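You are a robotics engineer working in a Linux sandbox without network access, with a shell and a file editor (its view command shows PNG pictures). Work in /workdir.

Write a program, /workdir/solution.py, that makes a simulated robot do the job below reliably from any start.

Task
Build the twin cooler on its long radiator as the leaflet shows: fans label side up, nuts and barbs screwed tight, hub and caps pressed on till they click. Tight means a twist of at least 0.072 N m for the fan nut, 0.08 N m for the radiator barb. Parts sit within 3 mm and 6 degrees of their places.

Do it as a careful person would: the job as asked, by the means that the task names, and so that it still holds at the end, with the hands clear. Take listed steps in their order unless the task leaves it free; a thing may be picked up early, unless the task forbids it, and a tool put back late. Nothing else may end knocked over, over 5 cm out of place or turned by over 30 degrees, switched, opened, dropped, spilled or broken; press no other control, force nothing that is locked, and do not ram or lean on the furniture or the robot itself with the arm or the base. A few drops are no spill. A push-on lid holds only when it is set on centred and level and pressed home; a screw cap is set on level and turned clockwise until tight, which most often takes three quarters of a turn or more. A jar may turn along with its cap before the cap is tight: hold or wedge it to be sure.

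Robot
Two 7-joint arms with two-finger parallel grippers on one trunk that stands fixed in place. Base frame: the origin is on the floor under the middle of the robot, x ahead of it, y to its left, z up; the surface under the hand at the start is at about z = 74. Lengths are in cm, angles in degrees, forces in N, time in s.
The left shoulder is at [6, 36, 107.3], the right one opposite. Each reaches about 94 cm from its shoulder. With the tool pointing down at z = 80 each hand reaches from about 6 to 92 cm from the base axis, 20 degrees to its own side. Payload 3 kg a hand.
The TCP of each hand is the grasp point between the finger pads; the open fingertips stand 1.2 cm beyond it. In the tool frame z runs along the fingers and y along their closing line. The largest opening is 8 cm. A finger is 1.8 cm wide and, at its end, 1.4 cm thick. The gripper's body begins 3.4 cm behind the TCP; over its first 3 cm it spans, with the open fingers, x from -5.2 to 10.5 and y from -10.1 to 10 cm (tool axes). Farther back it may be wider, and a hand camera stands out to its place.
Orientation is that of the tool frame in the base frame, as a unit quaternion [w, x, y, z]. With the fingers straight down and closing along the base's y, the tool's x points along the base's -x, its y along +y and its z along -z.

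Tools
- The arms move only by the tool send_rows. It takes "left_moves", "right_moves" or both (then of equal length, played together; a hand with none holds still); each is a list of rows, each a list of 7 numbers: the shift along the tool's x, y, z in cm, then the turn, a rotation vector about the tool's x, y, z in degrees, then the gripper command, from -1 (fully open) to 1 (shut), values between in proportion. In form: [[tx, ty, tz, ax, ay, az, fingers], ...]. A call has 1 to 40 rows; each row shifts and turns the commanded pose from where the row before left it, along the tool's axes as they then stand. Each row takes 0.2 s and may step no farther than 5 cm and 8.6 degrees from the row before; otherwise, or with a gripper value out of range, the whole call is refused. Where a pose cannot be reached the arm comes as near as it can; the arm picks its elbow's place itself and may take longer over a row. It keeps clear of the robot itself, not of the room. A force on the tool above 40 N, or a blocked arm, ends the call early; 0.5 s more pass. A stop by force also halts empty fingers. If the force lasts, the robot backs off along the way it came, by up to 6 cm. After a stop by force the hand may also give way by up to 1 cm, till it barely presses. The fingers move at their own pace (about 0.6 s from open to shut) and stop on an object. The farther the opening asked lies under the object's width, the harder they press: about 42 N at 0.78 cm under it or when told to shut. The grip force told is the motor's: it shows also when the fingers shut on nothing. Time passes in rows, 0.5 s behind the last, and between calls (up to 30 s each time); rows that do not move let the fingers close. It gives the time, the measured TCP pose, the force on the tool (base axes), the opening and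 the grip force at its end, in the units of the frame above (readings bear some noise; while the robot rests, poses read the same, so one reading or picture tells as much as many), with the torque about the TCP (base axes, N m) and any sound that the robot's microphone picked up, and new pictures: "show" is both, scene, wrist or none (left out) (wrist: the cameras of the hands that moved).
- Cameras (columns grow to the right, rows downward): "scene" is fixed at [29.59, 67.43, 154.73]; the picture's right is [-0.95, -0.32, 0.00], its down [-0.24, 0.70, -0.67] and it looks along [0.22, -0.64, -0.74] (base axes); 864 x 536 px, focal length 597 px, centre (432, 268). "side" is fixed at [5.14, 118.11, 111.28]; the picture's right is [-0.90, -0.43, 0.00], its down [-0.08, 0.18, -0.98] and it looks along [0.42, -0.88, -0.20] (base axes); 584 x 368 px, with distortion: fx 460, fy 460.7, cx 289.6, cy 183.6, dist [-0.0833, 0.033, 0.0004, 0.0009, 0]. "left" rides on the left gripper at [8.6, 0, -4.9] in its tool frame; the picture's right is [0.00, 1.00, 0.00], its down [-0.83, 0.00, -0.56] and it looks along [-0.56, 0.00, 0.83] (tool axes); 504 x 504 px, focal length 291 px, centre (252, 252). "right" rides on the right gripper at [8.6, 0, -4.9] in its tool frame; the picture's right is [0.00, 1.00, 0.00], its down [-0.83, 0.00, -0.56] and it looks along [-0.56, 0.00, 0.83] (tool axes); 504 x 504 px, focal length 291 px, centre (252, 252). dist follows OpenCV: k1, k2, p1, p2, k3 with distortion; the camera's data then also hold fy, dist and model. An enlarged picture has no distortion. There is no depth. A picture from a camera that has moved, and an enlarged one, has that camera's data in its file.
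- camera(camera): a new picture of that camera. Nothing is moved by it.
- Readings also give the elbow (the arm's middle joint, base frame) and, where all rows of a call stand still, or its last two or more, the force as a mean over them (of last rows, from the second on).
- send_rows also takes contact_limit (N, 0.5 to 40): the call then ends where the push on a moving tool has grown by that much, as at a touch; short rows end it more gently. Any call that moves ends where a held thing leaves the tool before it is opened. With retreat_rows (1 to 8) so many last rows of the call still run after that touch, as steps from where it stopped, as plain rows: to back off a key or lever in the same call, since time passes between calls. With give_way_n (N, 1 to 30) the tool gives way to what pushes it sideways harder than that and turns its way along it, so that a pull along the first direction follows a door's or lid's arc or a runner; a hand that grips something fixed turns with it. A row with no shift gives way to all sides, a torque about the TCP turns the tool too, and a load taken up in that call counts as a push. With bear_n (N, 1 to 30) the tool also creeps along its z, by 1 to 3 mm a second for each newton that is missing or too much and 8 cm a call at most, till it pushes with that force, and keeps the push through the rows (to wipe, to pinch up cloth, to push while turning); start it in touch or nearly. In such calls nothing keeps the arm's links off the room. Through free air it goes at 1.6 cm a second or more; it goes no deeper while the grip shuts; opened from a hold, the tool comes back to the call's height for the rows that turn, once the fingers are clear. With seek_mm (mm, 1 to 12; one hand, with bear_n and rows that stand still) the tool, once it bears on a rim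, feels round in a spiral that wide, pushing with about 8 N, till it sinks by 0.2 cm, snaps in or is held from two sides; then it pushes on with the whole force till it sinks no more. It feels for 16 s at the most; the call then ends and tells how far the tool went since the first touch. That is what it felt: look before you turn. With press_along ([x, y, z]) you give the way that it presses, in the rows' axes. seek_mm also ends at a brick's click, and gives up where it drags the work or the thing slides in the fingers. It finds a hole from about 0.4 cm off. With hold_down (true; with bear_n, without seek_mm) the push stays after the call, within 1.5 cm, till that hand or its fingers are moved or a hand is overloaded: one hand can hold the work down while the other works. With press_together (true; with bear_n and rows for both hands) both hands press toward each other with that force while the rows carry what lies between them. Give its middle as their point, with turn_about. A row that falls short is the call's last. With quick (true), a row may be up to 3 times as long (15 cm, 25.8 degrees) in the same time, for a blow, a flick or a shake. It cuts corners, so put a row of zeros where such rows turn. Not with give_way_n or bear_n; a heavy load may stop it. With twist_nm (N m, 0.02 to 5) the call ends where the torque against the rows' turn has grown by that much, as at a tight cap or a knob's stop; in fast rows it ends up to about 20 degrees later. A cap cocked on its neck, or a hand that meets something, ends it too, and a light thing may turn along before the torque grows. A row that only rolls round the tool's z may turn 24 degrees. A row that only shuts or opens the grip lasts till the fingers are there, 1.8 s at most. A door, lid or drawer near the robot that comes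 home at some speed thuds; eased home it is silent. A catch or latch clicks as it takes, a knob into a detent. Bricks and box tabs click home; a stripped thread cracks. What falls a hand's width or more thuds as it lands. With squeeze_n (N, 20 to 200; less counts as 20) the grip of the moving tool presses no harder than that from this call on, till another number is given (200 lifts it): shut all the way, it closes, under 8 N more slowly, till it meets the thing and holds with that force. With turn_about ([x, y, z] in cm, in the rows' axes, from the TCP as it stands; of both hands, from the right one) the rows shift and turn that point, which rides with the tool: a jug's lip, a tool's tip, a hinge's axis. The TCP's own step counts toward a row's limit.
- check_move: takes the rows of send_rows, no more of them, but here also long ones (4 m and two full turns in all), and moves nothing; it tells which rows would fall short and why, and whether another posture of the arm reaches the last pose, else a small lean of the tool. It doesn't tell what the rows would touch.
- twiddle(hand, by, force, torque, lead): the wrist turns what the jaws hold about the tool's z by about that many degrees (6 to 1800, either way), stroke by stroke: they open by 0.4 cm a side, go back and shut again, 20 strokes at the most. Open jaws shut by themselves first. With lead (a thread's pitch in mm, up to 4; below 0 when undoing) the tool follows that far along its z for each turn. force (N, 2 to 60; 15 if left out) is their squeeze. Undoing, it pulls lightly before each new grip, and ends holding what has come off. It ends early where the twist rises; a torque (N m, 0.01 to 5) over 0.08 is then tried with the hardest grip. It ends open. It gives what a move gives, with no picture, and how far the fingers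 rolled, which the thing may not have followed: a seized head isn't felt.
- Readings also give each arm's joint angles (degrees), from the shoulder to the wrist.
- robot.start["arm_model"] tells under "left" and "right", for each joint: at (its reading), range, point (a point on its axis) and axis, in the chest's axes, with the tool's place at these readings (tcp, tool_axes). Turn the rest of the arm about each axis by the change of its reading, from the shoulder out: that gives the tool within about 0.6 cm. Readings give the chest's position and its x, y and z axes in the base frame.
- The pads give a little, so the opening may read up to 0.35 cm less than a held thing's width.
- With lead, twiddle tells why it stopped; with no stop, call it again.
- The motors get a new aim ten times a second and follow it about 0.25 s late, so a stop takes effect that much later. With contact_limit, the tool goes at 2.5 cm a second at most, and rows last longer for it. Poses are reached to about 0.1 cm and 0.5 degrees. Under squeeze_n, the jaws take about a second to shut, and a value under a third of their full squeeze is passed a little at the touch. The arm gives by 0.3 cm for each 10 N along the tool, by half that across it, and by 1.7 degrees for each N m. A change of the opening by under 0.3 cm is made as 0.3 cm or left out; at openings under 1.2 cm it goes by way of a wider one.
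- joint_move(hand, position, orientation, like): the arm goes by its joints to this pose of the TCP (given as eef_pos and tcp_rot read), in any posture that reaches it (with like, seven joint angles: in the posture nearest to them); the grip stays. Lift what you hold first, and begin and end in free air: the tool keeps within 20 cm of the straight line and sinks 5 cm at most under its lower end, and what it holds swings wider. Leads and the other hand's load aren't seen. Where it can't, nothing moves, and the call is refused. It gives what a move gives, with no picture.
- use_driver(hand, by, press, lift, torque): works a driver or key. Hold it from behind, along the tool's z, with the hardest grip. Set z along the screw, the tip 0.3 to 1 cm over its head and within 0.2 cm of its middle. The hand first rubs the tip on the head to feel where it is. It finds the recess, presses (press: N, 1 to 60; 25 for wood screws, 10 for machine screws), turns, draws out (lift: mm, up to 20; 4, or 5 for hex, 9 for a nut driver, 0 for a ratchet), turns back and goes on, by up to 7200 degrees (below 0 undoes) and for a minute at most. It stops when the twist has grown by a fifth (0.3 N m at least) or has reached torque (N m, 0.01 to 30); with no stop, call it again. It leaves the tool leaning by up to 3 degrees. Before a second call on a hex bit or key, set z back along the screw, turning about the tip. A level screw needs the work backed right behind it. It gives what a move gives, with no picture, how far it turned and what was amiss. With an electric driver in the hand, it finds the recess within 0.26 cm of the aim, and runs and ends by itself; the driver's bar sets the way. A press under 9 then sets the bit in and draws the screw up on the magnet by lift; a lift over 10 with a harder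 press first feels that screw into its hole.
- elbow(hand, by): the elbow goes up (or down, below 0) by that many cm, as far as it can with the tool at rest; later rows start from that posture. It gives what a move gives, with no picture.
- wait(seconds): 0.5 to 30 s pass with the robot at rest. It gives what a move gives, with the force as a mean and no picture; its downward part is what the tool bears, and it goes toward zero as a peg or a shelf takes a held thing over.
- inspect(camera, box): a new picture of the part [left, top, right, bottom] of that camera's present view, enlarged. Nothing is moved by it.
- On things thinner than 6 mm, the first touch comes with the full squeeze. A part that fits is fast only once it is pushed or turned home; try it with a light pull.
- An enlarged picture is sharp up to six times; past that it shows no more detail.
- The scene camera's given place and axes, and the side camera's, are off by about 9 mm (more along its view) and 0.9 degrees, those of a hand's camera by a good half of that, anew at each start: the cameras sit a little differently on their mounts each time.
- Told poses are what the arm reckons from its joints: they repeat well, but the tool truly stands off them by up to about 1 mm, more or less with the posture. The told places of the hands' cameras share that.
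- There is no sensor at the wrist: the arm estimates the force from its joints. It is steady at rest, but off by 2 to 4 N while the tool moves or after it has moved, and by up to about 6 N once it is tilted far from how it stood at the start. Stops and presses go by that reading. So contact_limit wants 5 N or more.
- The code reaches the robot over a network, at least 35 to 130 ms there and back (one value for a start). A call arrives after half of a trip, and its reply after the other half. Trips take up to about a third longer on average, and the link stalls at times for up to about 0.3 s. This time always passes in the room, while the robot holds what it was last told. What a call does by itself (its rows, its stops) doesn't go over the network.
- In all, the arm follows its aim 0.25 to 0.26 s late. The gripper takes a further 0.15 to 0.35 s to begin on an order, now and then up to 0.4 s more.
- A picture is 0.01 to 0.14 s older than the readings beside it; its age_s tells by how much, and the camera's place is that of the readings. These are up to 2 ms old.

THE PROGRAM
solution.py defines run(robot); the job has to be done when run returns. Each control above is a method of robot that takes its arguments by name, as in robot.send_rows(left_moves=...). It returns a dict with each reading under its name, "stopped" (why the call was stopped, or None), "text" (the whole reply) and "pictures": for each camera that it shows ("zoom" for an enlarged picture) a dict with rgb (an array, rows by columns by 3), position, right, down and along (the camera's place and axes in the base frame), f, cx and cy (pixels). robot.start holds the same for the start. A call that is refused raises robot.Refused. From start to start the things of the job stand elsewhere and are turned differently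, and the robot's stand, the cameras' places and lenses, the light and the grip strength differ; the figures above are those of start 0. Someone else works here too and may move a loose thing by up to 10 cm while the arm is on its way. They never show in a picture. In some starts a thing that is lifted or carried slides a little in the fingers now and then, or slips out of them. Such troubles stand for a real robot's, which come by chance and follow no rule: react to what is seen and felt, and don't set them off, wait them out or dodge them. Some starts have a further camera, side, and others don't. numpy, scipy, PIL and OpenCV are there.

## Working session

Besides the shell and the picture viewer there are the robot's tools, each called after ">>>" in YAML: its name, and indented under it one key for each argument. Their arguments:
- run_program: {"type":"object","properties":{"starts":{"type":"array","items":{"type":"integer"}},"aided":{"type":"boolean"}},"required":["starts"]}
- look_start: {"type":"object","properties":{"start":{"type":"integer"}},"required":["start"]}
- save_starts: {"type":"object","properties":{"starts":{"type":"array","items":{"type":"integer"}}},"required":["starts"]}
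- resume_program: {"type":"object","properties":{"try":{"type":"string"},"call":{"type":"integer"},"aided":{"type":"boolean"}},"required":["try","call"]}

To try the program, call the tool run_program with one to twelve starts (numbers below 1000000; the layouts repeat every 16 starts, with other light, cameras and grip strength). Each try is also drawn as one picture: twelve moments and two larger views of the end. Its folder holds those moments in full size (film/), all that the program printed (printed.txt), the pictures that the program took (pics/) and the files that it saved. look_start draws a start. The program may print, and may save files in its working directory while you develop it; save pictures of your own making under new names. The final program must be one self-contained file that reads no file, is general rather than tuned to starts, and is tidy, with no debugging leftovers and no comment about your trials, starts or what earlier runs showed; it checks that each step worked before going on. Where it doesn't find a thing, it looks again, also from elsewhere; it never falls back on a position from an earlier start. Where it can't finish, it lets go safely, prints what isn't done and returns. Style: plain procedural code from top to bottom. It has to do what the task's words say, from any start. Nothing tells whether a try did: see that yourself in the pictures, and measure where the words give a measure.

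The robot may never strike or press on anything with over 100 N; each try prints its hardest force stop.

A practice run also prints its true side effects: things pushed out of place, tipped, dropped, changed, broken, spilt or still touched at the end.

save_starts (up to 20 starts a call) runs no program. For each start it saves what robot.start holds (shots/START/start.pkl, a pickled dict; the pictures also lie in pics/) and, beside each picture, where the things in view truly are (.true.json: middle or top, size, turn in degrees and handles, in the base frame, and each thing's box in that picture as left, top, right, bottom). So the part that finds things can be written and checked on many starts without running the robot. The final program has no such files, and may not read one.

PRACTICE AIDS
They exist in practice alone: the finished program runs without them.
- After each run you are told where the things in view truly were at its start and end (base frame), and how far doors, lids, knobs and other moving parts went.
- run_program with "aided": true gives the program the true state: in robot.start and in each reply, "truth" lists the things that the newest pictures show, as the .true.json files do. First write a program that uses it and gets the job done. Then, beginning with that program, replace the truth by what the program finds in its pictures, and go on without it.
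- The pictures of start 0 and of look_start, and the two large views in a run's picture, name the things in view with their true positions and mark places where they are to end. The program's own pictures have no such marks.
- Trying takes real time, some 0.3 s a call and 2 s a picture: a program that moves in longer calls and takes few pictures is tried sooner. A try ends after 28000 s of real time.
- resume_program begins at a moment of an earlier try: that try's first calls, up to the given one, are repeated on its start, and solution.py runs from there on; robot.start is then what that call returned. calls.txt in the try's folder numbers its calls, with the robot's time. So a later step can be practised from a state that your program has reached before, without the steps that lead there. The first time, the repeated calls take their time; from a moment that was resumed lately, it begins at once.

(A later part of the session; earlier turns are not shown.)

```bash
cd /workdir; cat src/c_fit.py src/d_parts.py
```

```text
# ---------------------------------------------------------------- fitting a shape to the edges in pictures

def solid(points, sign=0, paint=0):
    """A convex piece. sign: which way the picture's value steps outward over its outline, None for no outline.

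    Pieces of the same paint show no edge against each other."""
    hull = ConvexHull(points)
    return Record(points=hull.points[hull.vertices], planes=np.unique(hull.equations.round(4), axis=0),
                  sign=sign, paint=paint)


def hoop(radius, z, at=(0, 0), count=32):
    angles = np.linspace(0, 2 * np.pi, count, endpoint=False)
    return np.column_stack([at[0] + radius * np.cos(angles), at[1] + radius * np.sin(angles), np.full(count, z)])


def barrel(profile, at=(0, 0), count=32, **looks):
    """A turned piece from (radius, height) pairs."""
    return solid(np.vstack([hoop(radius, z, at, count) for radius, z in profile]), **looks)


def corners(xs, ys, zs):
    return np.array([(x, y, z) for x in xs for y in ys for z in zs], float)


def block(xs, ys, zs, rounding=0.0, **looks):
    """A box with all its edges rounded."""
    inner = [(low + rounding, high - rounding) for low, high in (xs, ys, zs)]
    bulges = unit(corners(*[(-1, 0, 1)] * 3)) * rounding
    return solid((corners(*inner)[:, None] + bulges).reshape(-1, 3), **looks)


def skin(piece, spacing):
    """Points spread over the surface of a convex piece."""
    points = [piece.points]
    for a, b, c in piece.points[ConvexHull(piece.points).simplices]:
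        count = int(max(length(np.array([a - b, b - c, c - a]))) / spacing) + 1
        u, v = np.nonzero(np.tri(count + 1)[::-1])
        points.append(a + np.outer(u, b - a) / count + np.outer(v, c - a) / count)
    points = np.vstack(points)
    return points[np.unique(np.round(points / (0.7 * spacing)), axis=0, return_index=True)[1]]


def line_mark(start, end, across, sign=0):
    """A straight edge on a surface; the picture's value steps by sign toward across."""
    return Record(points=np.array([start, end], float), across=np.array([across, across], float), sign=sign, girth=0)


def ring_mark(radius, z, at=(0, 0), sign=0):
    points = hoop(radius, z, at, 72)
    points = np.vstack([points, points[:1]])
    return Record(points=points, across=unit(points - [*at, z]), sign=sign, girth=0)


def wire(mark, girth):
    """The two sides of a round wire that runs along a mark."""
    return [Record(points=mark.points, across=side * mark.across, sign=0, girth=girth) for side in (1, -1)]


def shape(solids, marks=(), tone="light"):
    points = np.vstack([item.points for item in [*solids, *marks]])
    return Record(solids=solids, marks=marks, tone=tone, points=points, middle=(points.min(0) + points.max(0)) / 2)


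def toned(view, tone):
    """The picture as one value a pixel, and the level against which a step in it counts."""
    tones = vars(view).setdefault("tones", {})
    if tone not in tones:
        red, green, blue = cv2.split(cv2.GaussianBlur(view.rgb.astype(np.float32), (0, 0), 0.9))
        light = (red + green + blue) / 3
        value = {"light": light, "red": red - 1.12 * green, "yellow": red - 1.3 * blue}[tone]
        tones[tone] = value, cv2.GaussianBlur(light, (0, 0), 3) + 15
    return tones[tone]


def sample(image, pixels):
    pixels = pixels.astype(np.float32)
    grid = pixels.reshape(len(pixels), -1, 2)
    return cv2.remap(image, grid, None, cv2.INTER_LINEAR, borderMode=cv2.BORDER_REPLICATE).reshape(pixels.shape[:-1])


def first_hits(piece, eye, points):
    """How far along the sight lines to the points (1 at the point) they enter a piece."""
    gaps = piece.planes[:, :3] @ eye + piece.planes[:, 3]
    rates = (points - eye) @ piece.planes[:, :3].T
    reach = -gaps / np.where(np.abs(rates) < 1e-9, 1e-9, rates)
    enter = np.where(rates < 0, reach, 0).max(1)
    return np.where(enter < np.where(rates >= 0, reach, np.inf).min(1), enter, np.inf)


def spaced(view, frame, points, spacing):
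    """Evenly spaced spots on a line through points: segment numbers and shares of the segments."""
    pixels, depths = project(view, carry(frame, points))
    spans = np.where(np.minimum(depths[1:], depths[:-1]) > 1, length(np.diff(pixels, axis=0)), 0)
    ends = np.cumsum(spans)
    count = min(int(ends[-1] / spacing + 0.5), 400)
    along = (np.arange(count) + 0.5) * ends[-1] / max(count, 1)
    which = np.searchsorted(ends, along)
    share = 1 - (ends[which] - along) / np.maximum(spans[which], 1e-9)
    share = share * depths[which] / (share * depths[which] + (1 - share) * depths[which + 1])
    spots = points[which] + share[:, None] * (points[which + 1] - points[which])
    return spots, which, unit(pixels[which + 1] - pixels[which]) @ np.array([[0, -1], [1, 0]])


def outline(view, form, frame, screens=(), spacing=5.0):
    """The visible edges of a shape at a pose: points, pixels, normals and signs. screens: (pieces, pose) in the way."""
    camera = camera_of(view)
    spots, normals, signs, owners = [np.zeros((0, 3))], [np.zeros((0, 2))], [], []
    for number, piece in enumerate(form.solids):
        if piece.sign is not None:
            pixels, depths = project(view, carry(frame, piece.points))
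            ahead = np.flatnonzero(depths > 1)
            if len(ahead) > 3:
                order = ahead[cv2.convexHull(pixels[ahead].astype(np.float32), returnPoints=False)[:, 0]]
                found, _, outward = spaced(view, frame, piece.points[np.append(order, order[0])], spacing)
                spots.append(found)
                normals.append(outward)
                signs += [piece.sign] * len(found)
                owners += [number] * len(found)
    for mark in form.marks:
        found, which, across = spaced(view, frame, mark.points, spacing)
        step = project(view, carry(frame, found + 0.05 * mark.across[which]))[0] - project(view, carry(frame, found))[0]
        normals.append(across * np.where((across * step).sum(1) < 0, -1, 1)[:, None])
        spots.append(found + mark.girth * normals[-1] @ camera[:3, :2].T @ frame[:3, :3])
        signs += [mark.sign] * len(found)
        owners += [-1] * len(found)
    points, normals, signs, owners = carry(frame, np.vstack(spots)), np.vstack(normals), np.array(signs), np.array(owners)
    pixels, depths = project(view, points)
    keep = ((pixels > 4) & (pixels < view.rgb.shape[0] - 5)).all(1)
    beside = points + (normals @ camera[:3, :2].T) * (np.where(owners < 0, 0, 2.5) * depths / view.f)[:, None]
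    paints = np.array([piece.paint for piece in form.solids] + [-1])
    for group, (pieces, place) in enumerate([(form.solids, frame), *screens]):
        back = inverse(place)
        eye, local = carry(back, camera[:3, 3]), carry(back, beside)
        for number, piece in enumerate(pieces):
            box = project(view, carry(place, piece.points))[0]
            near = np.flatnonzero(keep & ((pixels > box.min(0) - 3) & (pixels < box.max(0) + 3)).all(1)
                                  & ((owners != number) | (group > 0)))
            if len(near):
                blends = (paints[owners[near]] == piece.paint) & (group == 0)
                keep[near] = first_hits(piece, eye, local[near]) >= np.where(blends, 1e9, 1 - 0.15 / depths[near])
    return Record(points=points[keep], pixels=pixels[keep], normals=normals[keep], signs=signs[keep],
                  depths=depths[keep], owners=owners[keep])


def firmness(steps):
    """Maps a relative step in the picture to 0..1, so that strong clutter does not outvote a faint edge."""
    steps = np.maximum(steps - 0.004, 0)
    return steps / (steps + 0.02)


def edges_near(view, tone, edge, reach):
    """For each point of an outline: the offsets of the best steps along its normal, and their firmness."""
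    value, level = toned(view, tone)
    offsets = np.arange(-reach - 2, reach + 3)
    along = edge.normals @ np.array([[0, 1], [-1, 0]])
    spots = (edge.pixels[:, None, None] + offsets[:, None, None] * edge.normals[:, None, None]
             + np.array([-2, 0, 2])[:, None] * along[:, None, None])
    profile = sample(value, spots).mean(2)
    steps = (profile[:, 2:] - profile[:, :-2]) / 2
    steps = np.where(edge.signs[:, None] == 0, np.abs(steps), steps * edge.signs[:, None])
    before, here, after = steps[:, :-2], steps[:, 1:-1], steps[:, 2:]
    strength = np.where((here >= before) & (here > after), here / sample(level, spots[:, 2:-2, 1]), 0)
    shift = np.clip(0.5 * (before - after) / np.minimum(before - 2 * here + after, -1e-6), -1, 1)
    best = np.argsort(-strength, axis=1)[:, :5]
    strength = np.take_along_axis(strength, best, 1)
    weights = firmness(strength) * np.sqrt(np.maximum(strength, 0) / np.maximum(strength[:, :1], 1e-6))
    return np.take_along_axis(offsets[2:-2] + shift, best, 1), weights


def refine(views, form, frame, spread, reach=0.3, screens=lambda view: (), prior=None):
    """Moves a pose till the shape's edges lie on those of the views. Returns it with a score from 0 to 1.

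    spread: how far the pose may be from the prior along and about the base axes.
    form is a shape, or a function that gives the shape for a view."""
    prior = frame if prior is None else prior
    stiffness = 1 / np.square(np.multiply(spread, [1, 1, 1] + [np.pi / 180] * 3))
    for width in (reach, reach / 2.5, reach / 6, 0):
        rows, offsets, weights, scales, shares = [], [], [], [], []
        for view in views:
            seen = form(view) if callable(form) else form
            edge = outline(view, seen, frame, screens(view))
            if len(edge.points) < 8:
                continue
            scale = view.f / edge.depths
            found = edges_near(view, seen.tone, edge, int(np.clip(width * np.median(scale), 4, 60)))
            inward = -(edge.normals * (edge.pixels - view.centre)).sum(1) / view.f
            pull = (np.column_stack([edge.normals, inward]) * scale[:, None]) @ camera_of(view)[:3, :3].T
            rows.append(np.hstack([pull, np.cross(edge.points - frame[:3, 3], pull)]))
            offsets.append(found[0])
            weights.append(found[1])
            scales.append(scale)
            shares.append(np.full(len(scale), min(1, 60 / len(scale))))
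        if not rows:
            return frame, 0.0
        rows, offsets, weights, scales, shares = (np.concatenate(v) for v in (rows, offsets, weights, scales, shares))
        drift = np.r_[frame[:3, 3] - prior[:3, 3], np.radians(turn_of(frame @ inverse(prior)))]
        change = np.zeros(6)
        for narrowing in (0.7, 0.7, 0.55, 0.45, 0.35, 0.3, 0.25):
            blur = np.maximum(width * narrowing * scales, 0.6 + 0.006 * scales)[:, None]
            match = weights * np.exp(-0.5 * np.square((offsets - (rows @ change)[:, None]) / blur))
            trust = match / (match.sum(1, keepdims=True) + 0.15) * (shares / np.square(0.3 + 0.25 * blur[:, 0]))[:, None]
            change = np.linalg.solve((rows.T * trust.sum(1)) @ rows + np.diag(stiffness),
                                     rows.T @ (trust * offsets).sum(1) - stiffness * drift)
        frame = pose(frame[:3, 3] + change[:3], np.degrees(change[3:])) @ pose(-frame[:3, 3]) @ frame
    return frame, float(np.average(match.max(1), weights=shares))


def search(view, form, frames, reach, screens=(), grain=0.06, level=True):
    """Slides each pose's outline over the picture; returns (score, pose) pairs, the best first.

    The poses shift level, or else across the line of sight. grain is the finest detail that counts."""
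    depth = project(view, carry(frames[0], form.middle))[1]
    if depth < 3:
        return []
    shrink = min(1.0, depth / view.f / grain)
    value, base = (cv2.resize(image, None, fx=shrink, fy=shrink, interpolation=cv2.INTER_AREA)
                   for image in toned(view, form.tone))
    value = cv2.GaussianBlur(value, (0, 0), 0.8)
    radius = int(reach * view.f / depth * shrink) + 1
    down, right = (np.pad(steps / base, radius + 1) for steps in np.gradient(value))
    shifts = np.arange(-radius, radius + 1)
    results = []
    for frame in frames:
        edge = outline(view, form, frame, screens, spacing=2.5 / shrink)
        if len(edge.points) < 8:
            continue
        every = slice(None, None, len(edge.points) // 250 + 1)
        u, v = np.round((edge.pixels[every] + 0.5) * shrink + radius + 0.5).astype(int).T[:, :, None, None]
        nu, nv = edge.normals[every].astype(np.float32).T[:, :, None, None]
        du, dv = right[v + shifts[:, None], u + shifts], down[v + shifts[:, None], u + shifts]
        steps, signs = du * nu + dv * nv, edge.signs[every][:, None, None]
        steps = np.where(signs == 0, np.abs(steps), steps * signs) - np.abs(du * nv - dv * nu)
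        scores = firmness(0.5 * steps).mean(0)
        row, column = np.unravel_index(scores.argmax(), scores.shape)
        middle = edge.points.mean(0)
        pixel, distance = project(view, middle)
        pixel = pixel + np.array([shifts[column], shifts[row]]) / shrink
        there = on_level(view, pixel, middle[2]) if level else camera_of(view)[:3, 3] + ray(view, pixel) * distance
        results.append((float(scores.max()), pose(there - middle) @ frame))
    return sorted(results, key=lambda result: -result[0])


# ---------------------------------------------------------------- the parts, each with its origin under its middle

HOLES = [(x, y) for x in (-5.25, 5.25) for y in (-5.25, 5.25)]
OUTER_STUDS = [(x, y) for x in (-11.25, 11.25) for y in (-5.25, 5.25)]
INNER_STUDS = [(x, y) for x in (-0.75, 0.75) for y in (-5.25, 5.25)]
PORTS = [(14.4, y) for y in (-2.6, 2.6)]
PINS = [(-13.5, y) for y in (-2.7, 2.7)]
STUD_TOP, PORT_TOP, PIN_TOP = 7.33, 3.67, 3.8
DIAGONALS = (45, 135, 225, 315)
FAN_RINGS = ((5.685, 2.5, 1), (1.995, 2.45, -1), (1.487, 2.545, 1), (1.117, 2.545, -1), (0.92, 2.545, 1))


def radiator_shape(body=1, tubes=False):
    solids = [block(xs, (-6, 6), (0.04, 3), 0.39, sign=body) for xs in ((12.2, 15.8), (-14.6, -12.2))]
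    solids += [block((-12.2, 12.2), ys, (0, 2.98), 0.05, sign=body) for ys in ((4.7, 6), (-6, -4.7))]
    solids += [block((-12.2, 12.2), (-5, 5), (0.3, 2.6), sign=None)]
    for paint, at in enumerate(OUTER_STUDS + INNER_STUDS, 1):
        solids += [barrel([(0.175, 3), (0.175, 6.5)], at, 16, paint=paint),
                   barrel([(0.2, 6.5), (0.2, 7.23), (0.1, STUD_TOP)], at, 16, paint=paint)]
    solids += [barrel([(1.03, 3), (1.03, PORT_TOP)], at, paint=9) for at in PORTS]
    solids += [barrel([(0.175, 3), (0.175, 3.65), (0.09, PIN_TOP)], at, 16, paint=10) for at in PINS]
    sides = [(0.09 + 0.94 * tube + 0.104 * side, side) for tube in range(-4, 5) for side in (-1, 1) if tubes]
    return shape(solids, [line_mark((-11.8, y, 2.81), (11.8, y, 2.81), (0, side, 0), -1) for y, side in sides])


def plate(height):
    return solid(np.vstack([hoop(0.73, z, np.sign(at) * 5.215) for at in HOLES for z in (0, height)]))


def spoke(angle, inner, outer, z, aside=0.0, sign=0):
    across = heading(angle + 90) * (1 if aside >= 0 else -1)
    return line_mark(*[heading(angle) * radius + across * abs(aside) + UP * z for radius in (inner, outer)], across, sign)


def shroud_shape():
    return shape([plate(1.0)], [ring_mark(0.25, 1.0, at, 1) for at in HOLES] + [ring_mark(5.7, 1.0)])


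def fan_shape():
    return shape([plate(2.5)], [ring_mark(0.21, 2.5, at, 1) for at in HOLES]
                 + [ring_mark(radius, z, sign=sign) for radius, z, sign in FAN_RINGS]
                 + [spoke(angle, 2.3, 5.3, 2.49, aside, -1) for angle in DIAGONALS for aside in (-0.2, 0.2)])


def guard_shape():
    marks = [side for radius in (2.2, 3.055, 3.91, 4.765, 5.615) for side in wire(ring_mark(radius, 0.4), 0.082)]
    marks += [side for angle in DIAGONALS for side in wire(spoke(angle, 1.5, 6.7, 0.21), 0.07)]
    return shape([barrel([(1.39, 0.2), (1.39, 1.35), (1.25, 1.5)], sign=1)]
                 + [barrel([(0.57, 0), (0.57, 0.15)], at, paint=1) for at in HOLES],
                 marks + [ring_mark(0.26, 0.15, at) for at in HOLES])


def barb_shape():
    return shape([barrel([(0.65, 0), (0.65, 0.45)], paint=1),
                  barrel([(0.95, 0.45), (1.0, 0.5), (1.0, 1.48), (0.95, 1.53)], paint=2),
                  barrel([(0.6, 1.53), (0.6, 1.95)], paint=3),
                  barrel([(0.675, 1.95), (0.6, 2.35)], paint=3),
                  barrel([(0.675, 2.35), (0.56, 2.85)], paint=3)], [ring_mark(0.45, 2.85, sign=1)])


def hub_shape():
    return shape([block((-0.79, 0.79), (-2.19, 2.19), (0, 1.98), 0.1, sign=-1)]
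                 + [barrel([(0.59, 0), (0.59, 0.38)], (0, y), sign=-1) for y in (-2.7, 2.7)], tone="yellow")


def nut_shape():
    return shape([barrel([(0.59, 0), (0.59, 0.5)], sign=1),
                  barrel([(0.85, 0.5), (0.9, 0.55), (0.9, 1.55), (0.85, 1.6)], sign=1)], [ring_mark(0.27, 1.6)])


def cap_shape():
    return shape([barrel([(0.555, 0), (0.595, 0.04), (0.595, 1.3), (0.39, 1.5)], sign=-1)], tone="red")


def part_kind(name, form, count, height, radius, period, more=(), cover=None, **measures):
    """radius: half its width, as it lies on its side. period: the turn after which it looks the same, 0 if round.

    more: pieces that take up room but hide nothing. cover: the pieces that it is made of, if not its shape's.
    span: its width where it is gripped, and waist: the height of that place. foot: how far above its base the
    finger tips stay when it is fitted, and heel: when it is stood up. face: the height of its holes' upper rims.
    least: the score from which a fit counts as a sighting."""
    bulk = [*(cover or form.solids), *more]
    hull = solid(np.vstack([piece.points for piece in [*form.solids, *more]]))
    return Record(name=name, form=form, count=count, height=height, radius=radius, period=period, bulk=bulk,
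                  hull=hull.points, skin=skin(hull, 1.2), cover=cover or form.solids, **measures)


def shroud_walls():
    """The shroud's ring as twelve convex pieces."""
    walls = []
    for first in range(0, 360, 30):
        rays = np.array([heading(first + turn) for turn in (0, 15, 30)])
        rim = np.vstack([5.65 * rays[::2], 6.0 * rays / np.abs(rays).max(1, keepdims=True)])
        walls.append(solid(np.vstack([rim, rim + UP])))
    return walls


RADIATOR = part_kind("radiator", radiator_shape(), 1, 3.0, 6.0, 360)
TUBED_RADIATOR, FITTINGS = radiator_shape(tubes=True), radiator_shape(body=None)
BARB = part_kind("barb", barb_shape(), 2, 2.85, 1.0, 0, span=2.0, waist=1.0, foot=0.55, heel=0.35, least=0.25)
HUB = part_kind("hub", hub_shape(), 1, 2.0, 0.8, 180, span=1.6, waist=1.2, foot=0.5, heel=0.78, least=0.4)
SHROUD = part_kind("shroud", shroud_shape(), 2, 1.0, 6.0, 90, cover=shroud_walls(), span=0.25, foot=0.15, face=1.0,
                   least=0.4)
FAN = part_kind("fan", fan_shape(), 2, 2.5, 6.0, 90, span=4.0, foot=1.5, face=2.5, least=0.4)
GUARD = part_kind("guard", guard_shape(), 2, 1.5, 6.0, 90, [barrel([(5.7, 0.3), (5.7, 0.49)])], span=2.8, foot=0.62,
                  face=0.15, least=0.3)
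NUT = part_kind("nut", nut_shape(), 4, 1.6, 0.9, 0, span=1.8, waist=1.05, foot=0.6, heel=0.3, least=0.4)
CAP = part_kind("cap", cap_shape(), 4, 1.5, 0.6, 0, span=1.2, waist=0.7, foot=0.58, heel=0.25, least=0.4)

# How each kind shows from high up: its look, the height of that, and the rings round its middle that have it or lack it.
SIGNS = {"fan": ("blue", 1.8, [(2.2, 5.4, 1.5), (6.2, 7, -1)]), "shroud": ("grey", 1.0, [(4.4, 5.2, -1), (5.7, 6.05, 1)]),
         "guard": ("dark", 1.3, [(0, 1.3, 1), (1.8, 3, -1)]), "hub": ("yellow", 1.2, [(0, 1.1, 1), (3.4, 4, -1)]),
         "cap": ("red", 0.7, [(0, 0.6, 1), (1.4, 1.8, -0.5)]), "nut": ("dark", 1.0, [(0, 0.8, 1), (1.5, 2, -1)]),
         "barb": ("glitter", 1.2, [(0, 1.1, 1.5), (2.2, 2.8, -1)])}

SLOPE = pose(turn=(0, -58, 0))


def leaflet_shape():
    """The leaning board with its ruled lines, and the foot behind it."""
    lines = [((1.6, y, 0), (27.9, y, 0), (0, 1, 0)) for y in (-20.3, 0, 20.3)]
    lines += [((10.3, y, 0), (27.9, y, 0), (0, 1, 0)) for y in (-10.15, 10.15)]
    lines += [((x, -20.3, 0), (x, 20.3, 0), (1, 0, 0)) for x in (1.6, 10.3, 19.1, 27.9)]
    board = carry(SLOPE, corners((0.3, 31.2), (-21, 21), (0,)))
    return shape([solid(np.vstack([board, board * [1, 1, 0]]), sign=None)],
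                 [side for line in lines for side in wire(line_mark(*carry(SLOPE, line)), 0.15)])


def strip_shape(cups):
    return shape([block((-14.5, 14.5), (-1.8, 1.8), (0, 0.4), sign=-1)]
                 + [barrel([(0.18, 0.4), (0.18, 0.95)], (x, 0), 8, sign=None) for x in (-9.3, -5.1, -0.9, 3.3)]
                 + [barrel([(1.1, 0.4), (1.1, 1.15)], (x, 0), 16, sign=None) for x in cups], tone="yellow")


LEAFLET = leaflet_shape()
STRIPS = strip_shape(cups=()), strip_shape(cups=(8.0, 12.5))
WALL = block((-40, 90), (-20, -2.2), (0, 90))
UNSEEN = block((50, 120), (-90, 80), (TABLE, TABLE + 28))

PAD_EDGES = (((0.682, 0.1, 1.169), (0.692, 0.88, 1.18), (0, 0, 1)),
             ((0.867, 0.94, 0.85), (0.875, 0.936, -0.42), (0, 1, 0)),
             ((0.75, 0.798, -0.526), (-0.8, 0.796, -0.528), (0, 1, 0)),
             ((-0.896, 0.1, -0.468), (-0.908, 0.72, -0.479), (-1, 0, 0)))


def pads_shape(view):
    """The dark pads' edges in the tool's axes, from the camera's drawn place."""
    marks = []
    for mirror in np.array([(1, 1, 1), (1, -1, 1)]):
        for *ends, across in PAD_EDGES:
            ends = (np.array(ends) + [0, view.opening / 2, 0]) * mirror - DRAWN_MOUNT[:3, 3]
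            marks.append(line_mark(*ends, across * mirror, 1))
    return shape([], marks)


def finger_pieces(width):
    """The pads and fingers in the tool frame."""
    pieces = []
    for side in (-1, 1):
        def section(half, inner, outer, z):
            return corners((-half, half), (side * (width / 2 + inner), side * (width / 2 + outer)), (z,))
        pieces.append(solid(np.vstack([section(0.93, -0.03, 1.45, -0.53), section(0.93, -0.03, 1.45, 1.0),
                                       section(0.75, -0.03, 1.45, 1.22)]), sign=None))
        pieces.append(solid(np.vstack([section(0.95, 0.75, 1.6, -0.5), section(1.1, 1.6, 2.7, -2.3)]), sign=None))
        pieces.append(solid(np.vstack([section(1.1, 1.4, 2.7, -2.3), section(1.15, -0.1, 2.7, -4.0)]), sign=None))
    return pieces
```

```bash
cd /workdir; cat src/e_room.py
```

```text
# ---------------------------------------------------------------- reach and clearance

CELL = 0.2
CRUISE = TABLE + 9.2
FOLDED = np.array([25, -10, 0, 138, 0, 52, 0])
PARKING = {"left": (27, 48, 112, 30, 0, 0), "right": (29, -37, 112, 0, 0, 0)}
GRID_ORIGIN, GRID_SIZE = np.array([-20.0, -110.0]), (750, 1000)


FINGER_POINTS = np.vstack([skin(piece, 0.3) for piece in finger_pieces(0.2)])
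BODY_POINTS = np.vstack([skin(piece, 1.0) for piece in (
    solid(np.vstack([corners((-2.0, 2.0), (-10.2, 10.2), (-3.4,)), corners((-2.9, 2.9), (-10.3, 10.3), (-6, -11))])),
    block((-5.2, -2.5), (-4, 4), (-8.2, -4.4)),
    solid([(x, y, z) for x, z in ((9.4, -4.8), (10.7, -6.8), (7.3, -6.2), (8.6, -8.5), (2, -11), (2, -8)) for y in (-2.3, 2.3)]),
    block((-3.5, 3.5), (-9, 9), (-16, -11)),
    barrel([(4.5, -10.7), (5.0, -16), (5.5, -26)], count=16))])
BALL = unit(corners(*[(-1, -0.4, 0.4, 1)] * 3))


def arm_chain(hand, angles):
    """For rows of joint angles: the joints' points and axes, and the tool's poses."""
    model = job.arms[hand].model
    turn, shift, points, axes = Rotation.identity(len(angles)), np.zeros((len(angles), 3)), [], []
    for point, axis, change in zip(model.point, model.axis, np.radians(angles - model.at).T):
        points.append(turn.apply(point) + shift)
        axes.append(turn.apply(unit(axis)))
        joint = Rotation.from_rotvec(axes[-1] * change[:, None])
        turn, shift = joint * turn, joint.apply(shift - points[-1]) + points[-1]
    tools = np.tile(np.eye(4), (len(angles), 1, 1))
    tools[:, :3, :3], tools[:, :3, 3] = turn.as_matrix() @ model.tool_axes.T, turn.apply(model.tcp) + shift + job.chest
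    return np.stack(points, 1) + job.chest, np.stack(axes, 1), tools


def shoulder(hand):
    return job.arms[hand].model.point[0] + job.chest


def middle_yaw(hand, point):
    """The yaw at which the last joint is in the middle of its range."""
    return bearing((np.asarray(point)[..., :2] - shoulder(hand)[:2]).T) + (-45 if hand == "left" else 45)


def unwound(hand, stance):
    stance = np.array(stance, float)
    middle = middle_yaw(hand, stance)
    stance[..., 3] = middle + wrap(stance[..., 3] - middle)
    return stance


def elbow_limit():
    """The least y at which an elbow keeps off the wall."""
    return -39.0 if job.corner is None else job.corner[1, 3] + 14.2


def postures(hand, stances):
    """How awkward some stances are (infinite if out of reach), and their joint angles.

    The elbow is straight up, or swung in as far as the wall needs."""
    model, side = job.arms[hand].model, -1 if hand == "left" else 1
    goals, swing = tool_pose(stances), middle_yaw(hand, stances) - 45 * side
    angles, cramped = np.tile([0.0, 10, 0, 110, 0, 60, 0], (len(stances), 1)), np.zeros(len(stances), bool)
    angles[:, 0], angles[:, 6] = side * swing, side * (swing - stances[:, 3])
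    low, high = (model.range + [7, -7]).T
    low[[2, 3, 5]], high[2:4] = (-70, 36, 12), (70, 171)
    for step in range(20):
        points, axes, tools = arm_chain(hand, angles)
        intrusion = elbow_limit() - points[:, 3, 1]
        cramped = intrusion > 0 if step == 10 else cramped
        if step > 10 and not cramped.any():
            break
        turns = Rotation.from_matrix(goals[:, :3, :3] @ tools[:, :3, :3].transpose(0, 2, 1)).as_rotvec()
        miss = np.column_stack([(goals - tools)[:, :3, 3] / 30, turns, np.where(cramped, intrusion / 10, -np.radians(angles[:, 2]))])
        swivel = np.where(cramped[:, None], np.cross(axes, points[:, 3, None] - points)[..., 1] * (np.arange(7) < 3) / 10, np.eye(7)[2])
        rates = np.dstack([np.cross(axes, tools[:, None, :3, 3] - points) / 30, axes, swivel])
        change = np.linalg.solve(rates @ rates.transpose(0, 2, 1) + 0.003 * np.eye(7), rates @ miss[..., None])[..., 0]
        angles = np.clip(angles + np.clip(np.degrees(change), -30, 30), low, high)
    costs = np.maximum(0, 1 - np.minimum(angles - low, high - angles) / 25)[:, [1, 3, 4, 5, 6]].sum(1)
    costs += np.abs(angles[:, [2, 4]]).sum(1) / 120
    return np.where(length(miss * [1, 1, 1, 1, 1, 1, 0.1]) < 0.004, costs, np.inf), angles


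def place_of(part):
    return job.radiator @ part.seat if part.seat is not None else part.frame


def cells(points):
    index = np.round((points[..., :2] - GRID_ORIGIN) / CELL).astype(int)
    return np.clip(index[..., 0], 0, GRID_SIZE[0] - 1), np.clip(index[..., 1], 0, GRID_SIZE[1] - 1)


def pile(heights, piece, frame):
    """Raises a height map to the top of a convex piece."""
    points = carry(frame, piece.points)
    rows, columns = cells(points)
    mask = np.zeros((np.ptp(rows) + 1, np.ptp(columns) + 1), np.uint8)
    cv2.fillConvexPoly(mask, cv2.convexHull(np.column_stack([columns - columns.min(), rows - rows.min()]).astype(np.int32)), 1)
    index = np.argwhere(mask) + [rows.min(), columns.min()]
    planes = piece.planes @ inverse(frame)
    planes = planes[planes[:, 2] > 0.2]
    tops = -((index * CELL + GRID_ORIGIN) @ planes[:, :2].T + planes[:, 3]) / planes[:, 2]
    heights[tuple(index.T)] = np.maximum(heights[tuple(index.T)], tops.min(1, initial=points[:, 2].max()))


def widened(heights, by):
    size = 2 * round(by / CELL) + 1
    return cv2.dilate(heights, cv2.getStructuringElement(cv2.MORPH_ELLIPSE, (size, size)))


def ground(*but):
    """The heights of all that is known to stand on the table, as they are and with two margins round them."""
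    heights = np.full(GRID_SIZE, TABLE, np.float32)
    things = [(part.kind.bulk, place_of(part)) for part in job.parts if not any(part is other for other in but)]
    for pieces, frame in [(RADIATOR.bulk, job.radiator)] + things + job.fixtures:
        for piece in pieces if frame is not None else ():
            pile(heights, piece, frame)
    return Record(bare=heights, near=widened(heights, 0.2), wide=widened(heights, 0.8))


def grounded(points):
    """The points, moved up or down onto the table or the broad thing that lies there."""
    things = [(RADIATOR.bulk[:5], job.radiator)] + [(pieces[:1], frame) for pieces, frame in job.fixtures[2:]]
    things += [(part.kind.bulk, place_of(part)) for part in job.parts if part.kind.period == 90]
    feet, far = np.reshape(points, (-1, 3)) * [1, 1, 0] + TABLE * UP, 5000
    hits = [first_hits(piece, carry(inverse(frame), feet.mean(0) + far * UP), carry(inverse(frame), feet))
            for pieces, frame in things if frame is not None for piece in pieces]
    return (feet + np.outer(1 - np.minimum(np.min(hits, 0), 1), far * UP)).reshape(np.shape(points))


def headroom(heights, frames, points):
    """For each pose, the least height of its points over a height map."""
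    points = points @ frames[:, :3, :3].transpose(0, 2, 1) + frames[:, None, :3, 3]
    return (points[..., 2] - heights[cells(points)]).min(1)


def spread_fingers(width):
    """The fingers' points at an opening, or at each of some openings."""
    return FINGER_POINTS + np.sign(FINGER_POINTS) * [0, 1, 0] * (np.asarray(width)[..., None, None] / 2 - 0.1)


def hand_clear(frames, width, floor, gap, load=None):
    """Which of some tool poses keep the hand off all things.

    gap: the least height of the fingers, and of the load (points in the tool frame), over what is under them."""
    widths, chosen = np.broadcast_to(width, len(frames)), np.arange(len(frames))
    tests = [lambda some: headroom(floor.wide, frames[some], BODY_POINTS[::16]) > 0.35,
             lambda some: headroom(floor.near, frames[some], spread_fingers(widths[some])) > gap,
             lambda some: headroom(floor.wide, frames[some], BODY_POINTS) > 0.35]
    if load is not None:
        tests.append(lambda some: headroom(floor.wide, frames[some], load) > gap)
    for test in tests:
        chosen = np.concatenate([some[test(some)] for some in np.array_split(chosen, len(chosen) // 100 + 1)])
    return np.isin(np.arange(len(frames)), chosen)


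def forearm_clear(hand, angles, floor):
    """Which of some postures keep the forearm, which bulges to its left at the wrist, off all things."""
    points, axes, _ = arm_chain(hand, angles)
    line = points[:, 4, None] + np.array([0, 0.25, 0.5, 1])[:, None] * (points[:, 3] - points[:, 4])[:, None]
    bulge = line[:, :2] + 6 * np.sign(job.arms[hand].model.axis[5, 1]) * axes[:, 5, None]
    rim = (np.hstack([line, bulge])[:, :, None] + 7 * BALL).reshape(len(angles), -1, 3)
    return (rim[..., 2] > floor.wide[cells(rim)]).all(1)


def strain(hand, stances, width, floor, gap=0.02):
    """How awkward each stance is; infinite where it is out of reach, by the other arm, or the arm would touch something."""
    stances = np.asarray(stances, float).reshape(-1, 6)
    frames, costs = tool_pose(stances), np.full(len(stances), np.inf)
    ends = frames[:, None, :3, 3] - np.array([0, 18])[:, None] * frames[:, None, :3, 2]
    across = length((ends - shoulder(other_hand(hand)))[..., :2]).min(1)
    chosen = np.flatnonzero((length(stances[:, :3] - shoulder(hand)) < 100) & (across > 38))
    chosen = chosen[hand_clear(frames[chosen], np.broadcast_to(width, len(stances))[chosen], floor, gap)]
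    if len(chosen):
        awkward, angles = postures(hand, stances[chosen])
        costs[chosen] = np.where(forearm_clear(hand, angles, floor), awkward + np.maximum(0, 48 - across[chosen]) / 8, np.inf)
    return costs


def load_of(hand):
    part = job.arms[hand].held
    return None if part is None else carry(part.grip, part.kind.skin)


def outer_points(hand):
    """Points on the hand and its load, in the tool frame."""
    return np.vstack([BODY_POINTS, *spread_fingers([0.2, 8])] + ([] if job.arms[hand].held is None else [load_of(hand)]))


def cruising(hand, stance, height=CRUISE):
    """The stance, raised till the hand and its load are above a height."""
    return raised(stance, max(0, height - stance[2] - (outer_points(hand) @ tool_pose(stance)[2, :3]).min()))


def routes(hand, goal):
    """Ways to get over a goal, the plainest first: a stance straight above the hand, one over the goal, and postures.

    The roundabout ones draw the arm in, turn the wrist there, and reach out again."""
    start, ends = job.arms[hand].stance, []
    for height in (0.3, 2, 4, 7, 11, 17, 24, 29):
        up, over = cruising(hand, start, CRUISE + height), unwound(hand, cruising(hand, goal, CRUISE + height))
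        costs, (first, middle, last) = postures(hand, unwound(hand, [up, raised((up + over) / 2, 2), over]))
        if up[2] < start[2] + 0.01 or not np.isfinite(costs[0]):
            up, first = (ends[-1][0], ends[-1][2]) if ends else (start, joints_now(hand))
        if np.isfinite(costs[2]):
            ends.append((up, over, first, last))
            if height < 10:
                yield up, over, [first, last]
                yield from [(up, over, [first, middle, last])] if np.isfinite(costs[1]) else []
    for share in (0, 0.3, 0.6, 1):
        for up, over, first, last in ends:
            for turn in (0, -20, 20) if share else (0,):
                pulls = [share * (FOLDED + [turn, 0, 0, 0, 0, 0, end[6]] - end) for end in (first, last)]
                yield up, over, [first, first + pulls[0], last + pulls[1], last] if share else [first, last]


def swings_clear(hand, angles, width, floor):
    """Whether the arm, going evenly from posture to posture, keeps high over the table and off all things."""
    way = np.vstack([np.linspace(first, last, int(np.abs(last - first).max() / 2) + 2) for first, last in zip(angles, angles[1:])])
    points, _, tools = arm_chain(hand, way)
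    lowest = (tools[:, 2, :3] @ outer_points(hand).T).min(1) + tools[:, 2, 3]
    return lowest.min() > CRUISE - 0.2 and points[:, 3, 1].min() > min(elbow_limit() - 1, points[0, 3, 1] - 0.2) \
        and hand_clear(tools, width, floor, 0.6, load_of(hand)).all() and forearm_clear(hand, way, floor).all()


def swing(hand, angles, stance=None):
    """Moves the arm by its joints to a posture, which may be that of a stance. Tells whether the robot took the call."""
    arm = job.arms[hand]
    if stance is None:
        stance = stance_of(arm_chain(hand, angles[None])[2][0], wound_yaw(hand, angles))
    x, y, z, w = Rotation.from_matrix(tool_pose(stance)[:3, :3]).as_quat().tolist()
    try:
        reply = call("joint_move", hand=hand, position=stance[:3].tolist(), orientation=[w, x, y, z], like=angles.tolist())
    except job.robot.Refused as refusal:
        trace("REFUSED", hand, stance, angles, str(refusal)[:200])
        return False
    arm.stance, arm.command = stance, tool_pose(stance)
    if np.abs(joints_now(hand) - angles).max() > 15:
        trace("posture off", joints_now(hand) - angles, angles)
    arrive(hand, reply)
    settle(hand, reply)
    return True


def travel(hand, goal, width=None):
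    """Takes the hand through free air to a stance, once the other one is out of the way."""
    if not job.arms[other_hand(hand)].parked:
        park(other_hand(hand))
    job.arms[hand].parked = False
    go_round(hand, goal, width)


def go_round(hand, goal, width):
    """Rises straight up, swings over the goal, high enough for wherever the radiator may be, and sinks straight down."""
    arm, floor, goal = job.arms[hand], ground(), unwound(hand, goal)
    for up, over, angles in routes(hand, goal):
        if swings_clear(hand, angles, max(opening(hand), width or 0), floor):
            if up[2] > arm.stance[2] + 0.01:
                glide(hand, up, width=width)
            if all(swing(hand, posture) for posture in angles[1:-1]) and swing(hand, angles[-1], over):
                break
            raise Setback(f"the {hand} arm would not swing")
    else:
        raise Setback(f"there is no free way for the {hand} hand")
    low = cruising(hand, goal)[2] > goal[2] + 0.01
    if arm.stance[2] > goal[2] + 0.01 or (width is not None and arm.fingers != 1 - width / 4):
        glide(hand, goal, width=width, **({"contact_limit": 12} if low else {}))


def glide(hand, *stances, **options):
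    """A move through what should be free air."""
    settle(hand, move(hand, *stances, **options))


def settle(hand, reply):
    """Checks a move through free air. What it missed its aim by is allowed for in the next one."""
    arm = job.arms[hand]
    check_hold(hand)
    if not reply["arrived"]:
        job.stale = job.stale or bool(reply["stopped"])
        raise Setback(f"the {hand} hand was stopped on its way")
    miss = inverse(arm.command) @ tool_now(hand)
    arm.command = arm.command @ pose(0.4 * miss[:3, 3], 0.4 * turn_of(miss))


def check_hold(hand):
    arm = job.arms[hand]
    if arm.held is not None and opening(hand) < max(0.06, arm.held_width - 0.55):
        part, arm.held = arm.held, None
        part.last_seen = middle_of(part.kind, tool_now(hand) @ part.grip)
        raise Setback(f"the {part.kind.name} slipped out")


def park(hand):
    go_round(hand, np.array(PARKING[hand], float), None)
    job.arms[hand].parked = True
```

```bash
cd /workdir; cat src/f_survey.py
```

```text
# ---------------------------------------------------------------- the survey from high up

PLAN, PLAN_SIZE = flat(15, -85, TABLE), (450, 750)
STATIONS = {"left": ((46, 24, 34), (76, 24, 18), (58, -2, 28)), "right": ((44, -40, 34), (76, -40, 18), (58, -20, 28))}
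QUARTERS = ([0, 0, 270, 270], [234, 0, 504, 270], [0, 170, 270, 440], [234, 170, 504, 440])


def onto(view, image, frame, size, cell=CELL):
    """An image of a view as it lies on the x-y plane of a frame; rows run along y and columns along x."""
    lens = np.array([[view.f, 0, view.centre[0]], [0, view.f, view.centre[1]], [0, 0, 1]])
    mapping = lens @ (inverse(camera_of(view)) @ frame)[:3, [0, 1, 3]] * [cell, cell, 1]
    return cv2.warpPerspective(image, mapping, size, flags=cv2.INTER_LINEAR | cv2.WARP_INVERSE_MAP)


def blot(view, pieces, frame):
    """Marks where some pieces hide the table in a view."""
    free = vars(view).setdefault("free", np.ones(view.rgb.shape[:2], np.float32))
    for piece in pieces:
        pixels, depths = project(view, carry(frame, piece.points))
        if (depths > 1).sum() > 3:
            rim = cv2.convexHull(np.clip(pixels[depths > 1], -20000, 20000).astype(np.int32))
            cv2.fillConvexPoly(free, rim, 0)
            cv2.polylines(free, [rim], True, 0, 5)


def cue(view, name):
    """How much each pixel of a survey picture has of some look, from 0 to 1."""
    colour = cv2.GaussianBlur(view.rgb.astype(np.float32), (0, 0), 1.0) + 4
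    span = int(view.f / 42 * (16 if name in ("black", "blue") else 4.5))
    paper = cv2.blur(cv2.morphologyEx(colour, cv2.MORPH_CLOSE, np.ones((span, span))), (span // 2, span // 2))
    red, green, blue = cv2.split(colour / np.maximum(paper, 0.6 * np.percentile(colour[::4, ::4], 80, axis=(0, 1))).astype(np.float32))
    light, dark = (red + green + blue) / 3, 1 - np.maximum(red, blue)
    value = {"black": 5 * (dark - 0.45), "dark": 3 * (dark - 0.3), "grey": 4 * (0.92 - light),
             "red": 3 * (1 - 1.6 * green / red), "blue": 4 * (1 - 1.4 * red / blue),
             "yellow": 7 * (green - blue - 0.24), "wood": 8 * (red - blue - 0.12),
             "glitter": 12 * np.abs(light - cv2.GaussianBlur(light, (0, 0), 3)) - 0.2}
    return np.clip(value[name], 0, 1)


def mosaic(views, name, points):
    """How much of some look the views show, on average, at a grid of points."""
    total, weight = 0, 1e-3
    for view in views:
        pixels = project(view, points)[0] + 1
        total += sample(np.pad(cue(view, name) * view.free, 1), pixels)
        weight += sample(np.pad(view.free, 1), pixels)
    return total / weight


def plan_points():
    columns, rows = np.meshgrid(*map(np.arange, PLAN_SIZE))
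    return carry(PLAN, np.dstack([columns, rows, 0 * rows]) * CELL)


def on_table(points, margin):
    return (carry(inverse(job.corner), points)[..., :2] > margin).all(-1)


def peaks(response, points, apart, count, least):
    """The highest spots of a map over a grid of points, as (value, point) pairs."""
    found = []
    response = response * on_table(points, 0.3)
    while len(found) < count and response.max() > least:
        found.append((float(response.max()), points[np.unravel_index(response.argmax(), response.shape)]))
        response[length((points - found[-1][1])[..., :2]) < apart] = 0
    return found


def ring_filter(image, bands):
    """The weighted sum of an image's means over some rings (inner radius, outer radius, weight) round each cell."""
    half = int(bands[-1][1] / CELL) + 1
    radii = np.hypot(*np.mgrid[-half:half + 1, -half:half + 1]) * CELL
    rings = [(radii >= inner) & (radii <= outer) for inner, outer, _ in bands]
    return cv2.filter2D(image, -1, sum(ring * band[2] / ring.sum() for ring, band in zip(rings, bands)))


def best_views(views, points, count=3):
    """The views that show most of some points, the steepest first."""
    def merit(view):
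        seen = sample(np.pad(view.free, 1), project(view, points)[0][None] + 1).mean()
        return seen + 0.3 * unit(camera_of(view)[:3, 3] - points.mean(0))[2] if seen > 0.15 else 0
    return [view for view in sorted(views, key=merit, reverse=True)[:count] if merit(view)]


def fit_from_afar(views, form, guesses, reach, tries=3, count=3):
    """The score and pose of a shape that lies near one of some level poses."""
    views = best_views(views, carry(guesses[0], form.points[::max(1, len(form.points) // 200)]), count)
    if not views:
        return 0.0, guesses[0]
    found = search(views[0], form, guesses, reach, fingers_in(views[0]), 0.08 + length(np.ptp(form.points, axis=0)) / 200)
    return best_of(refine(views, form, frame, [0.5, 0.5, 0.03, 0.05, 0.05, 3], 0.4, fingers_in)[::-1] for _, frame in found[:tries])


def find_corner(views):
    """The pose of the table's front right corner."""
    slopes = []
    for view in views:
        plan, free = (onto(view, image, PLAN, PLAN_SIZE) for image in (toned(view, "light")[0], view.free))
        inside = cv2.erode(free, np.ones((7, 7))) > 0.99
        slopes.append([firmness(step) * inside for step in np.gradient(np.log(cv2.GaussianBlur(plan, (0, 0), 1) + 10))] + [inside])
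    sideways, ahead, seen = np.sum(slopes, 0, dtype=np.float32)
    x, y = job.radiator[:2, 3]
    fits = []
    for yaw in np.arange(-6, 6.1, 0.5):
        turn = flat(x, y, TABLE, yaw)

        def along(slope, points):
            return sample(slope / (seen + 1e-3), carry(inverse(PLAN) @ turn, points)[..., :2] / CELL).mean(1)
        fronts, rights = np.arange(-48, -12, 0.1), np.arange(-70, -32, 0.1)
        front = along(ahead, corners(fronts, range(-35, 45), (0,)).reshape(len(fronts), -1, 3))
        right = along(sideways, corners(range(-20, 30), rights, (0,)).reshape(-1, len(rights), 3).swapaxes(0, 1))
        fits.append((front.max() + 0.5 * right.max(), turn @ flat(fronts[front.argmax()], rights[right.argmax()], 0)))
    trace("corner", best_of(fits)[0], six(best_of(fits)[1]))
    return best_of(fits)[1]


def first_sight_of_radiator(views):
    """The score and pose of the bare radiator, the largest black thing on the table."""
    black = (mosaic(views, "black", plan_points() + 2.2 * UP) > 0.5).astype(np.uint8)
    black = cv2.morphologyEx(cv2.morphologyEx(black, cv2.MORPH_CLOSE, np.ones((7, 7))), cv2.MORPH_OPEN, np.ones((15, 15)))
    fits = []
    for contour in cv2.findContours(black, cv2.RETR_EXTERNAL, cv2.CHAIN_APPROX_SIMPLE)[0]:
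        middle, sides, angle = cv2.minAreaRect(contour)
        if 8 < min(sides) * CELL < 18 and 22 < max(sides) * CELL < 40:
            rough = flat(*carry(PLAN, np.array([*middle, 0]) * CELL), angle + 90 * (sides[0] < sides[1]))
            near = best_views(views, carry(rough, RADIATOR.form.points), 8)
            for guess in [rough @ flat(0, 0, 0, flip) @ flat(x, 0, 0) for flip in (0, 180) for x in (-2, -1, 0, 1)]:
                frame, score = refine(near, RADIATOR.form, guess, [1, 1, 0.03, 0.05, 0.05, 3], 1.2, fingers_in)
                fits.append((score + agreement(near, FITTINGS, frame, fingers_in), frame))
    trace("radiator fits", np.array([fit[0] for fit in fits]))
    return best_of(fits)


def find_leaflet(views):
    """The pose of the leaflet: the leaning plane behind the radiator on which the views' print agrees."""
    prints = []
    for view in views:
        light = np.log(cv2.GaussianBlur(toned(view, "light")[0], (0, 0), 1.2) + 10)
        prints.append(np.tanh(25 * np.gradient(light, axis=1)) * cv2.erode(view.free, np.ones((11, 11))))
    fits = []
    for yaw in range(-27, 28, 3):
        for back in np.arange(4, 34, 0.6):
            foot = flat(*job.radiator[:3, 3], yaw) @ flat(back, 0, 0)
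            layers = np.array([onto(view, image, foot @ SLOPE @ pose((3, -45, 0)), (50, 180), 0.5)
                               for view, image in zip(views, prints)])
            match = np.convolve((layers.sum(0) ** 2 - (layers ** 2).sum(0)).sum(1), np.ones(79), "same")
            fits.append((match.max(), foot @ flat(0, match.argmax() * 0.5 - 45, 0)))
    foot = best_of(fits)[1]
    fits = [refine(views, LEAFLET, foot @ flat(0, aside, 0), [0.5, 0.5, 0.05, 0.1, 0.1, 1.5], 0.8, fingers_in)[::-1]
            for aside in np.arange(-6, 6.1, 1.0)]
    trace("leaflet", best_of(fits)[0], six(foot), six(best_of(fits)[1]))
    return best_of(fits)[1]


def find_strips(views):
    """The wooden strips, as (shape, pose) pairs."""
    wood = mosaic(views, "wood", plan_points() + 0.4 * UP) * on_table(plan_points(), 0.5).astype(np.float32)
    response = cv2.blur(wood, (135, 15)) - 0.8 * cv2.blur(wood, (135, 45))
    strips = []
    for _, point in peaks(response, plan_points(), 30, 2, 0.1):
        guesses = [flat(*point, bearing(job.corner[:3, 0]) + yaw) for yaw in range(-4, 5)]
        form = STRIPS[int(point[1] < job.radiator[1, 3])]
        score, frame = fit_from_afar(views, form, guesses, 3, 2, 6)
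        trace("strip", score, six(frame))
        strips.append((form, levelled(frame)))
    return strips


def likely_spots(views, kind, points, vacant, count):
    """Where on a grid of points the views have the look of a kind of part, as (strength, point) pairs."""
    name, height, bands = SIGNS[kind.name]
    response = ring_filter(mosaic(views, name, points + height * UP) * vacant, bands)
    return peaks(response, points, 1.6 * kind.radius + 0.4, count, 0.12)


def doubt(kind, point):
    """Less than one where a part of a kind was looked for in vain."""
    return 0.5 ** sum(other is kind and length((point - spot)[:2]) < 1.0 for other, spot in job.misses)


def new_part(kind, frame=None):
    """frame: its pose while it is loose and its place known. seat: its pose on the radiator. grip: in the tool frame.

    sure: whether it was measured from near by. astray: whether it may lie on top of something.
    last_seen: where it went missing, and searches: how often it was looked for there.
    rests: the stances from which it was set down."""
    return Record(kind=kind, frame=frame, seat=None, grip=None, sure=False, astray=False, last_seen=None, searches=0, rests=[])


def find_parts(views, kind, count):
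    """Up to count loose parts of a kind that lie on the table or on a strip."""
    points, found = plan_points(), []
    vacant = on_table(points, 0.6) & (ground().bare[cells(points)] < TABLE + 0.5)
    for strength, point in likely_spots(views, kind, points, vacant, count + 3):
        score, frame = fit_from_afar(views, kind.form, resting(kind, point), 0.6 + kind.radius / 5)
        trace("  cand", kind.name, point[:2], strength, score, lean(frame))
        if score > 0.6 * kind.least and score * strength > 0.25 * kind.least:
            found.append((score * strength * doubt(kind, point), frame))
    found.sort(key=lambda fit: -fit[0])
    return [new_part(kind, set_level(kind, frame)[0]) for _, frame in found[:count]]


def take_stock(views):
    """Replaces the parts that lie on the table by those that the views show."""
    job.parts = [part for part in job.parts if part.seat is not None or (part.astray and part.frame is not None)]
    known = [(RADIATOR.bulk, job.radiator)] + [(part.kind.bulk, place_of(part)) for part in job.parts]
    known += [([piece for piece in pieces if piece.sign is None], frame) for pieces, frame in job.fixtures]
    for kind in (FAN, SHROUD, GUARD, HUB, CAP, NUT, BARB):
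        for view in views:
            for pieces, frame in known:
                blot(view, pieces, frame)
        missing = kind.count - sum(part.kind is kind for part in job.parts)
        found = find_parts(views, kind, missing) if missing else []
        job.parts += found
        known = [(kind.bulk, part.frame) for part in found]


def size_up_room(views, ahead):
    """Finds the radiator and all that is fixed: the table's corner, the wall beside it, the leaflet and the strips."""
    score, frame = first_sight_of_radiator(views)
    if score < 0.45:
        raise Setback("the radiator was not found")
    job.radiator = frame
    leaflet = find_leaflet(ahead)
    for view in views:
        blot(view, LEAFLET.solids, leaflet)
    job.corner = find_corner(views)
    job.fixtures = [([WALL], job.corner), (LEAFLET.solids, leaflet)] + [(form.solids, frame) for form, frame in find_strips(views)]


def sweep(first=False):
    """Pictures of the whole table from high up, and the first time some that look ahead."""
    views, ahead = [], []
    for hand in sorted(HANDS, key=lambda hand: job.arms[hand].parked):
        arm = job.arms[hand]
        for x, y, tilt in STATIONS[hand]:
            travel(hand, aimed(hand, np.array([x, y, TABLE]), 42, 0, tilt), 8)
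            views += [view_from(hand, call("inspect", camera=hand, box=box)["pictures"]["zoom"]) for box in QUARTERS]
            arm.calibrated = arm.calibrated or calibrate(hand)
        for y in (y + 10, y - 8) if first else ():
            travel(hand, np.array([40, y, 113, 0, -6, 0.0]), 8)
            ahead.append(look(hand))
    for view in views + ahead:
        blot(view, finger_pieces(view.opening), view.tool)
    keep_log(views, ahead)
    return views, ahead


def survey():
    """Looks over the whole table and notes where everything is."""
    first = job.radiator is None
    views, ahead = sweep(first)
    if first:
        size_up_room(views, ahead)
    else:
        find_radiator()
    take_stock(views)
    job.stale = False
```

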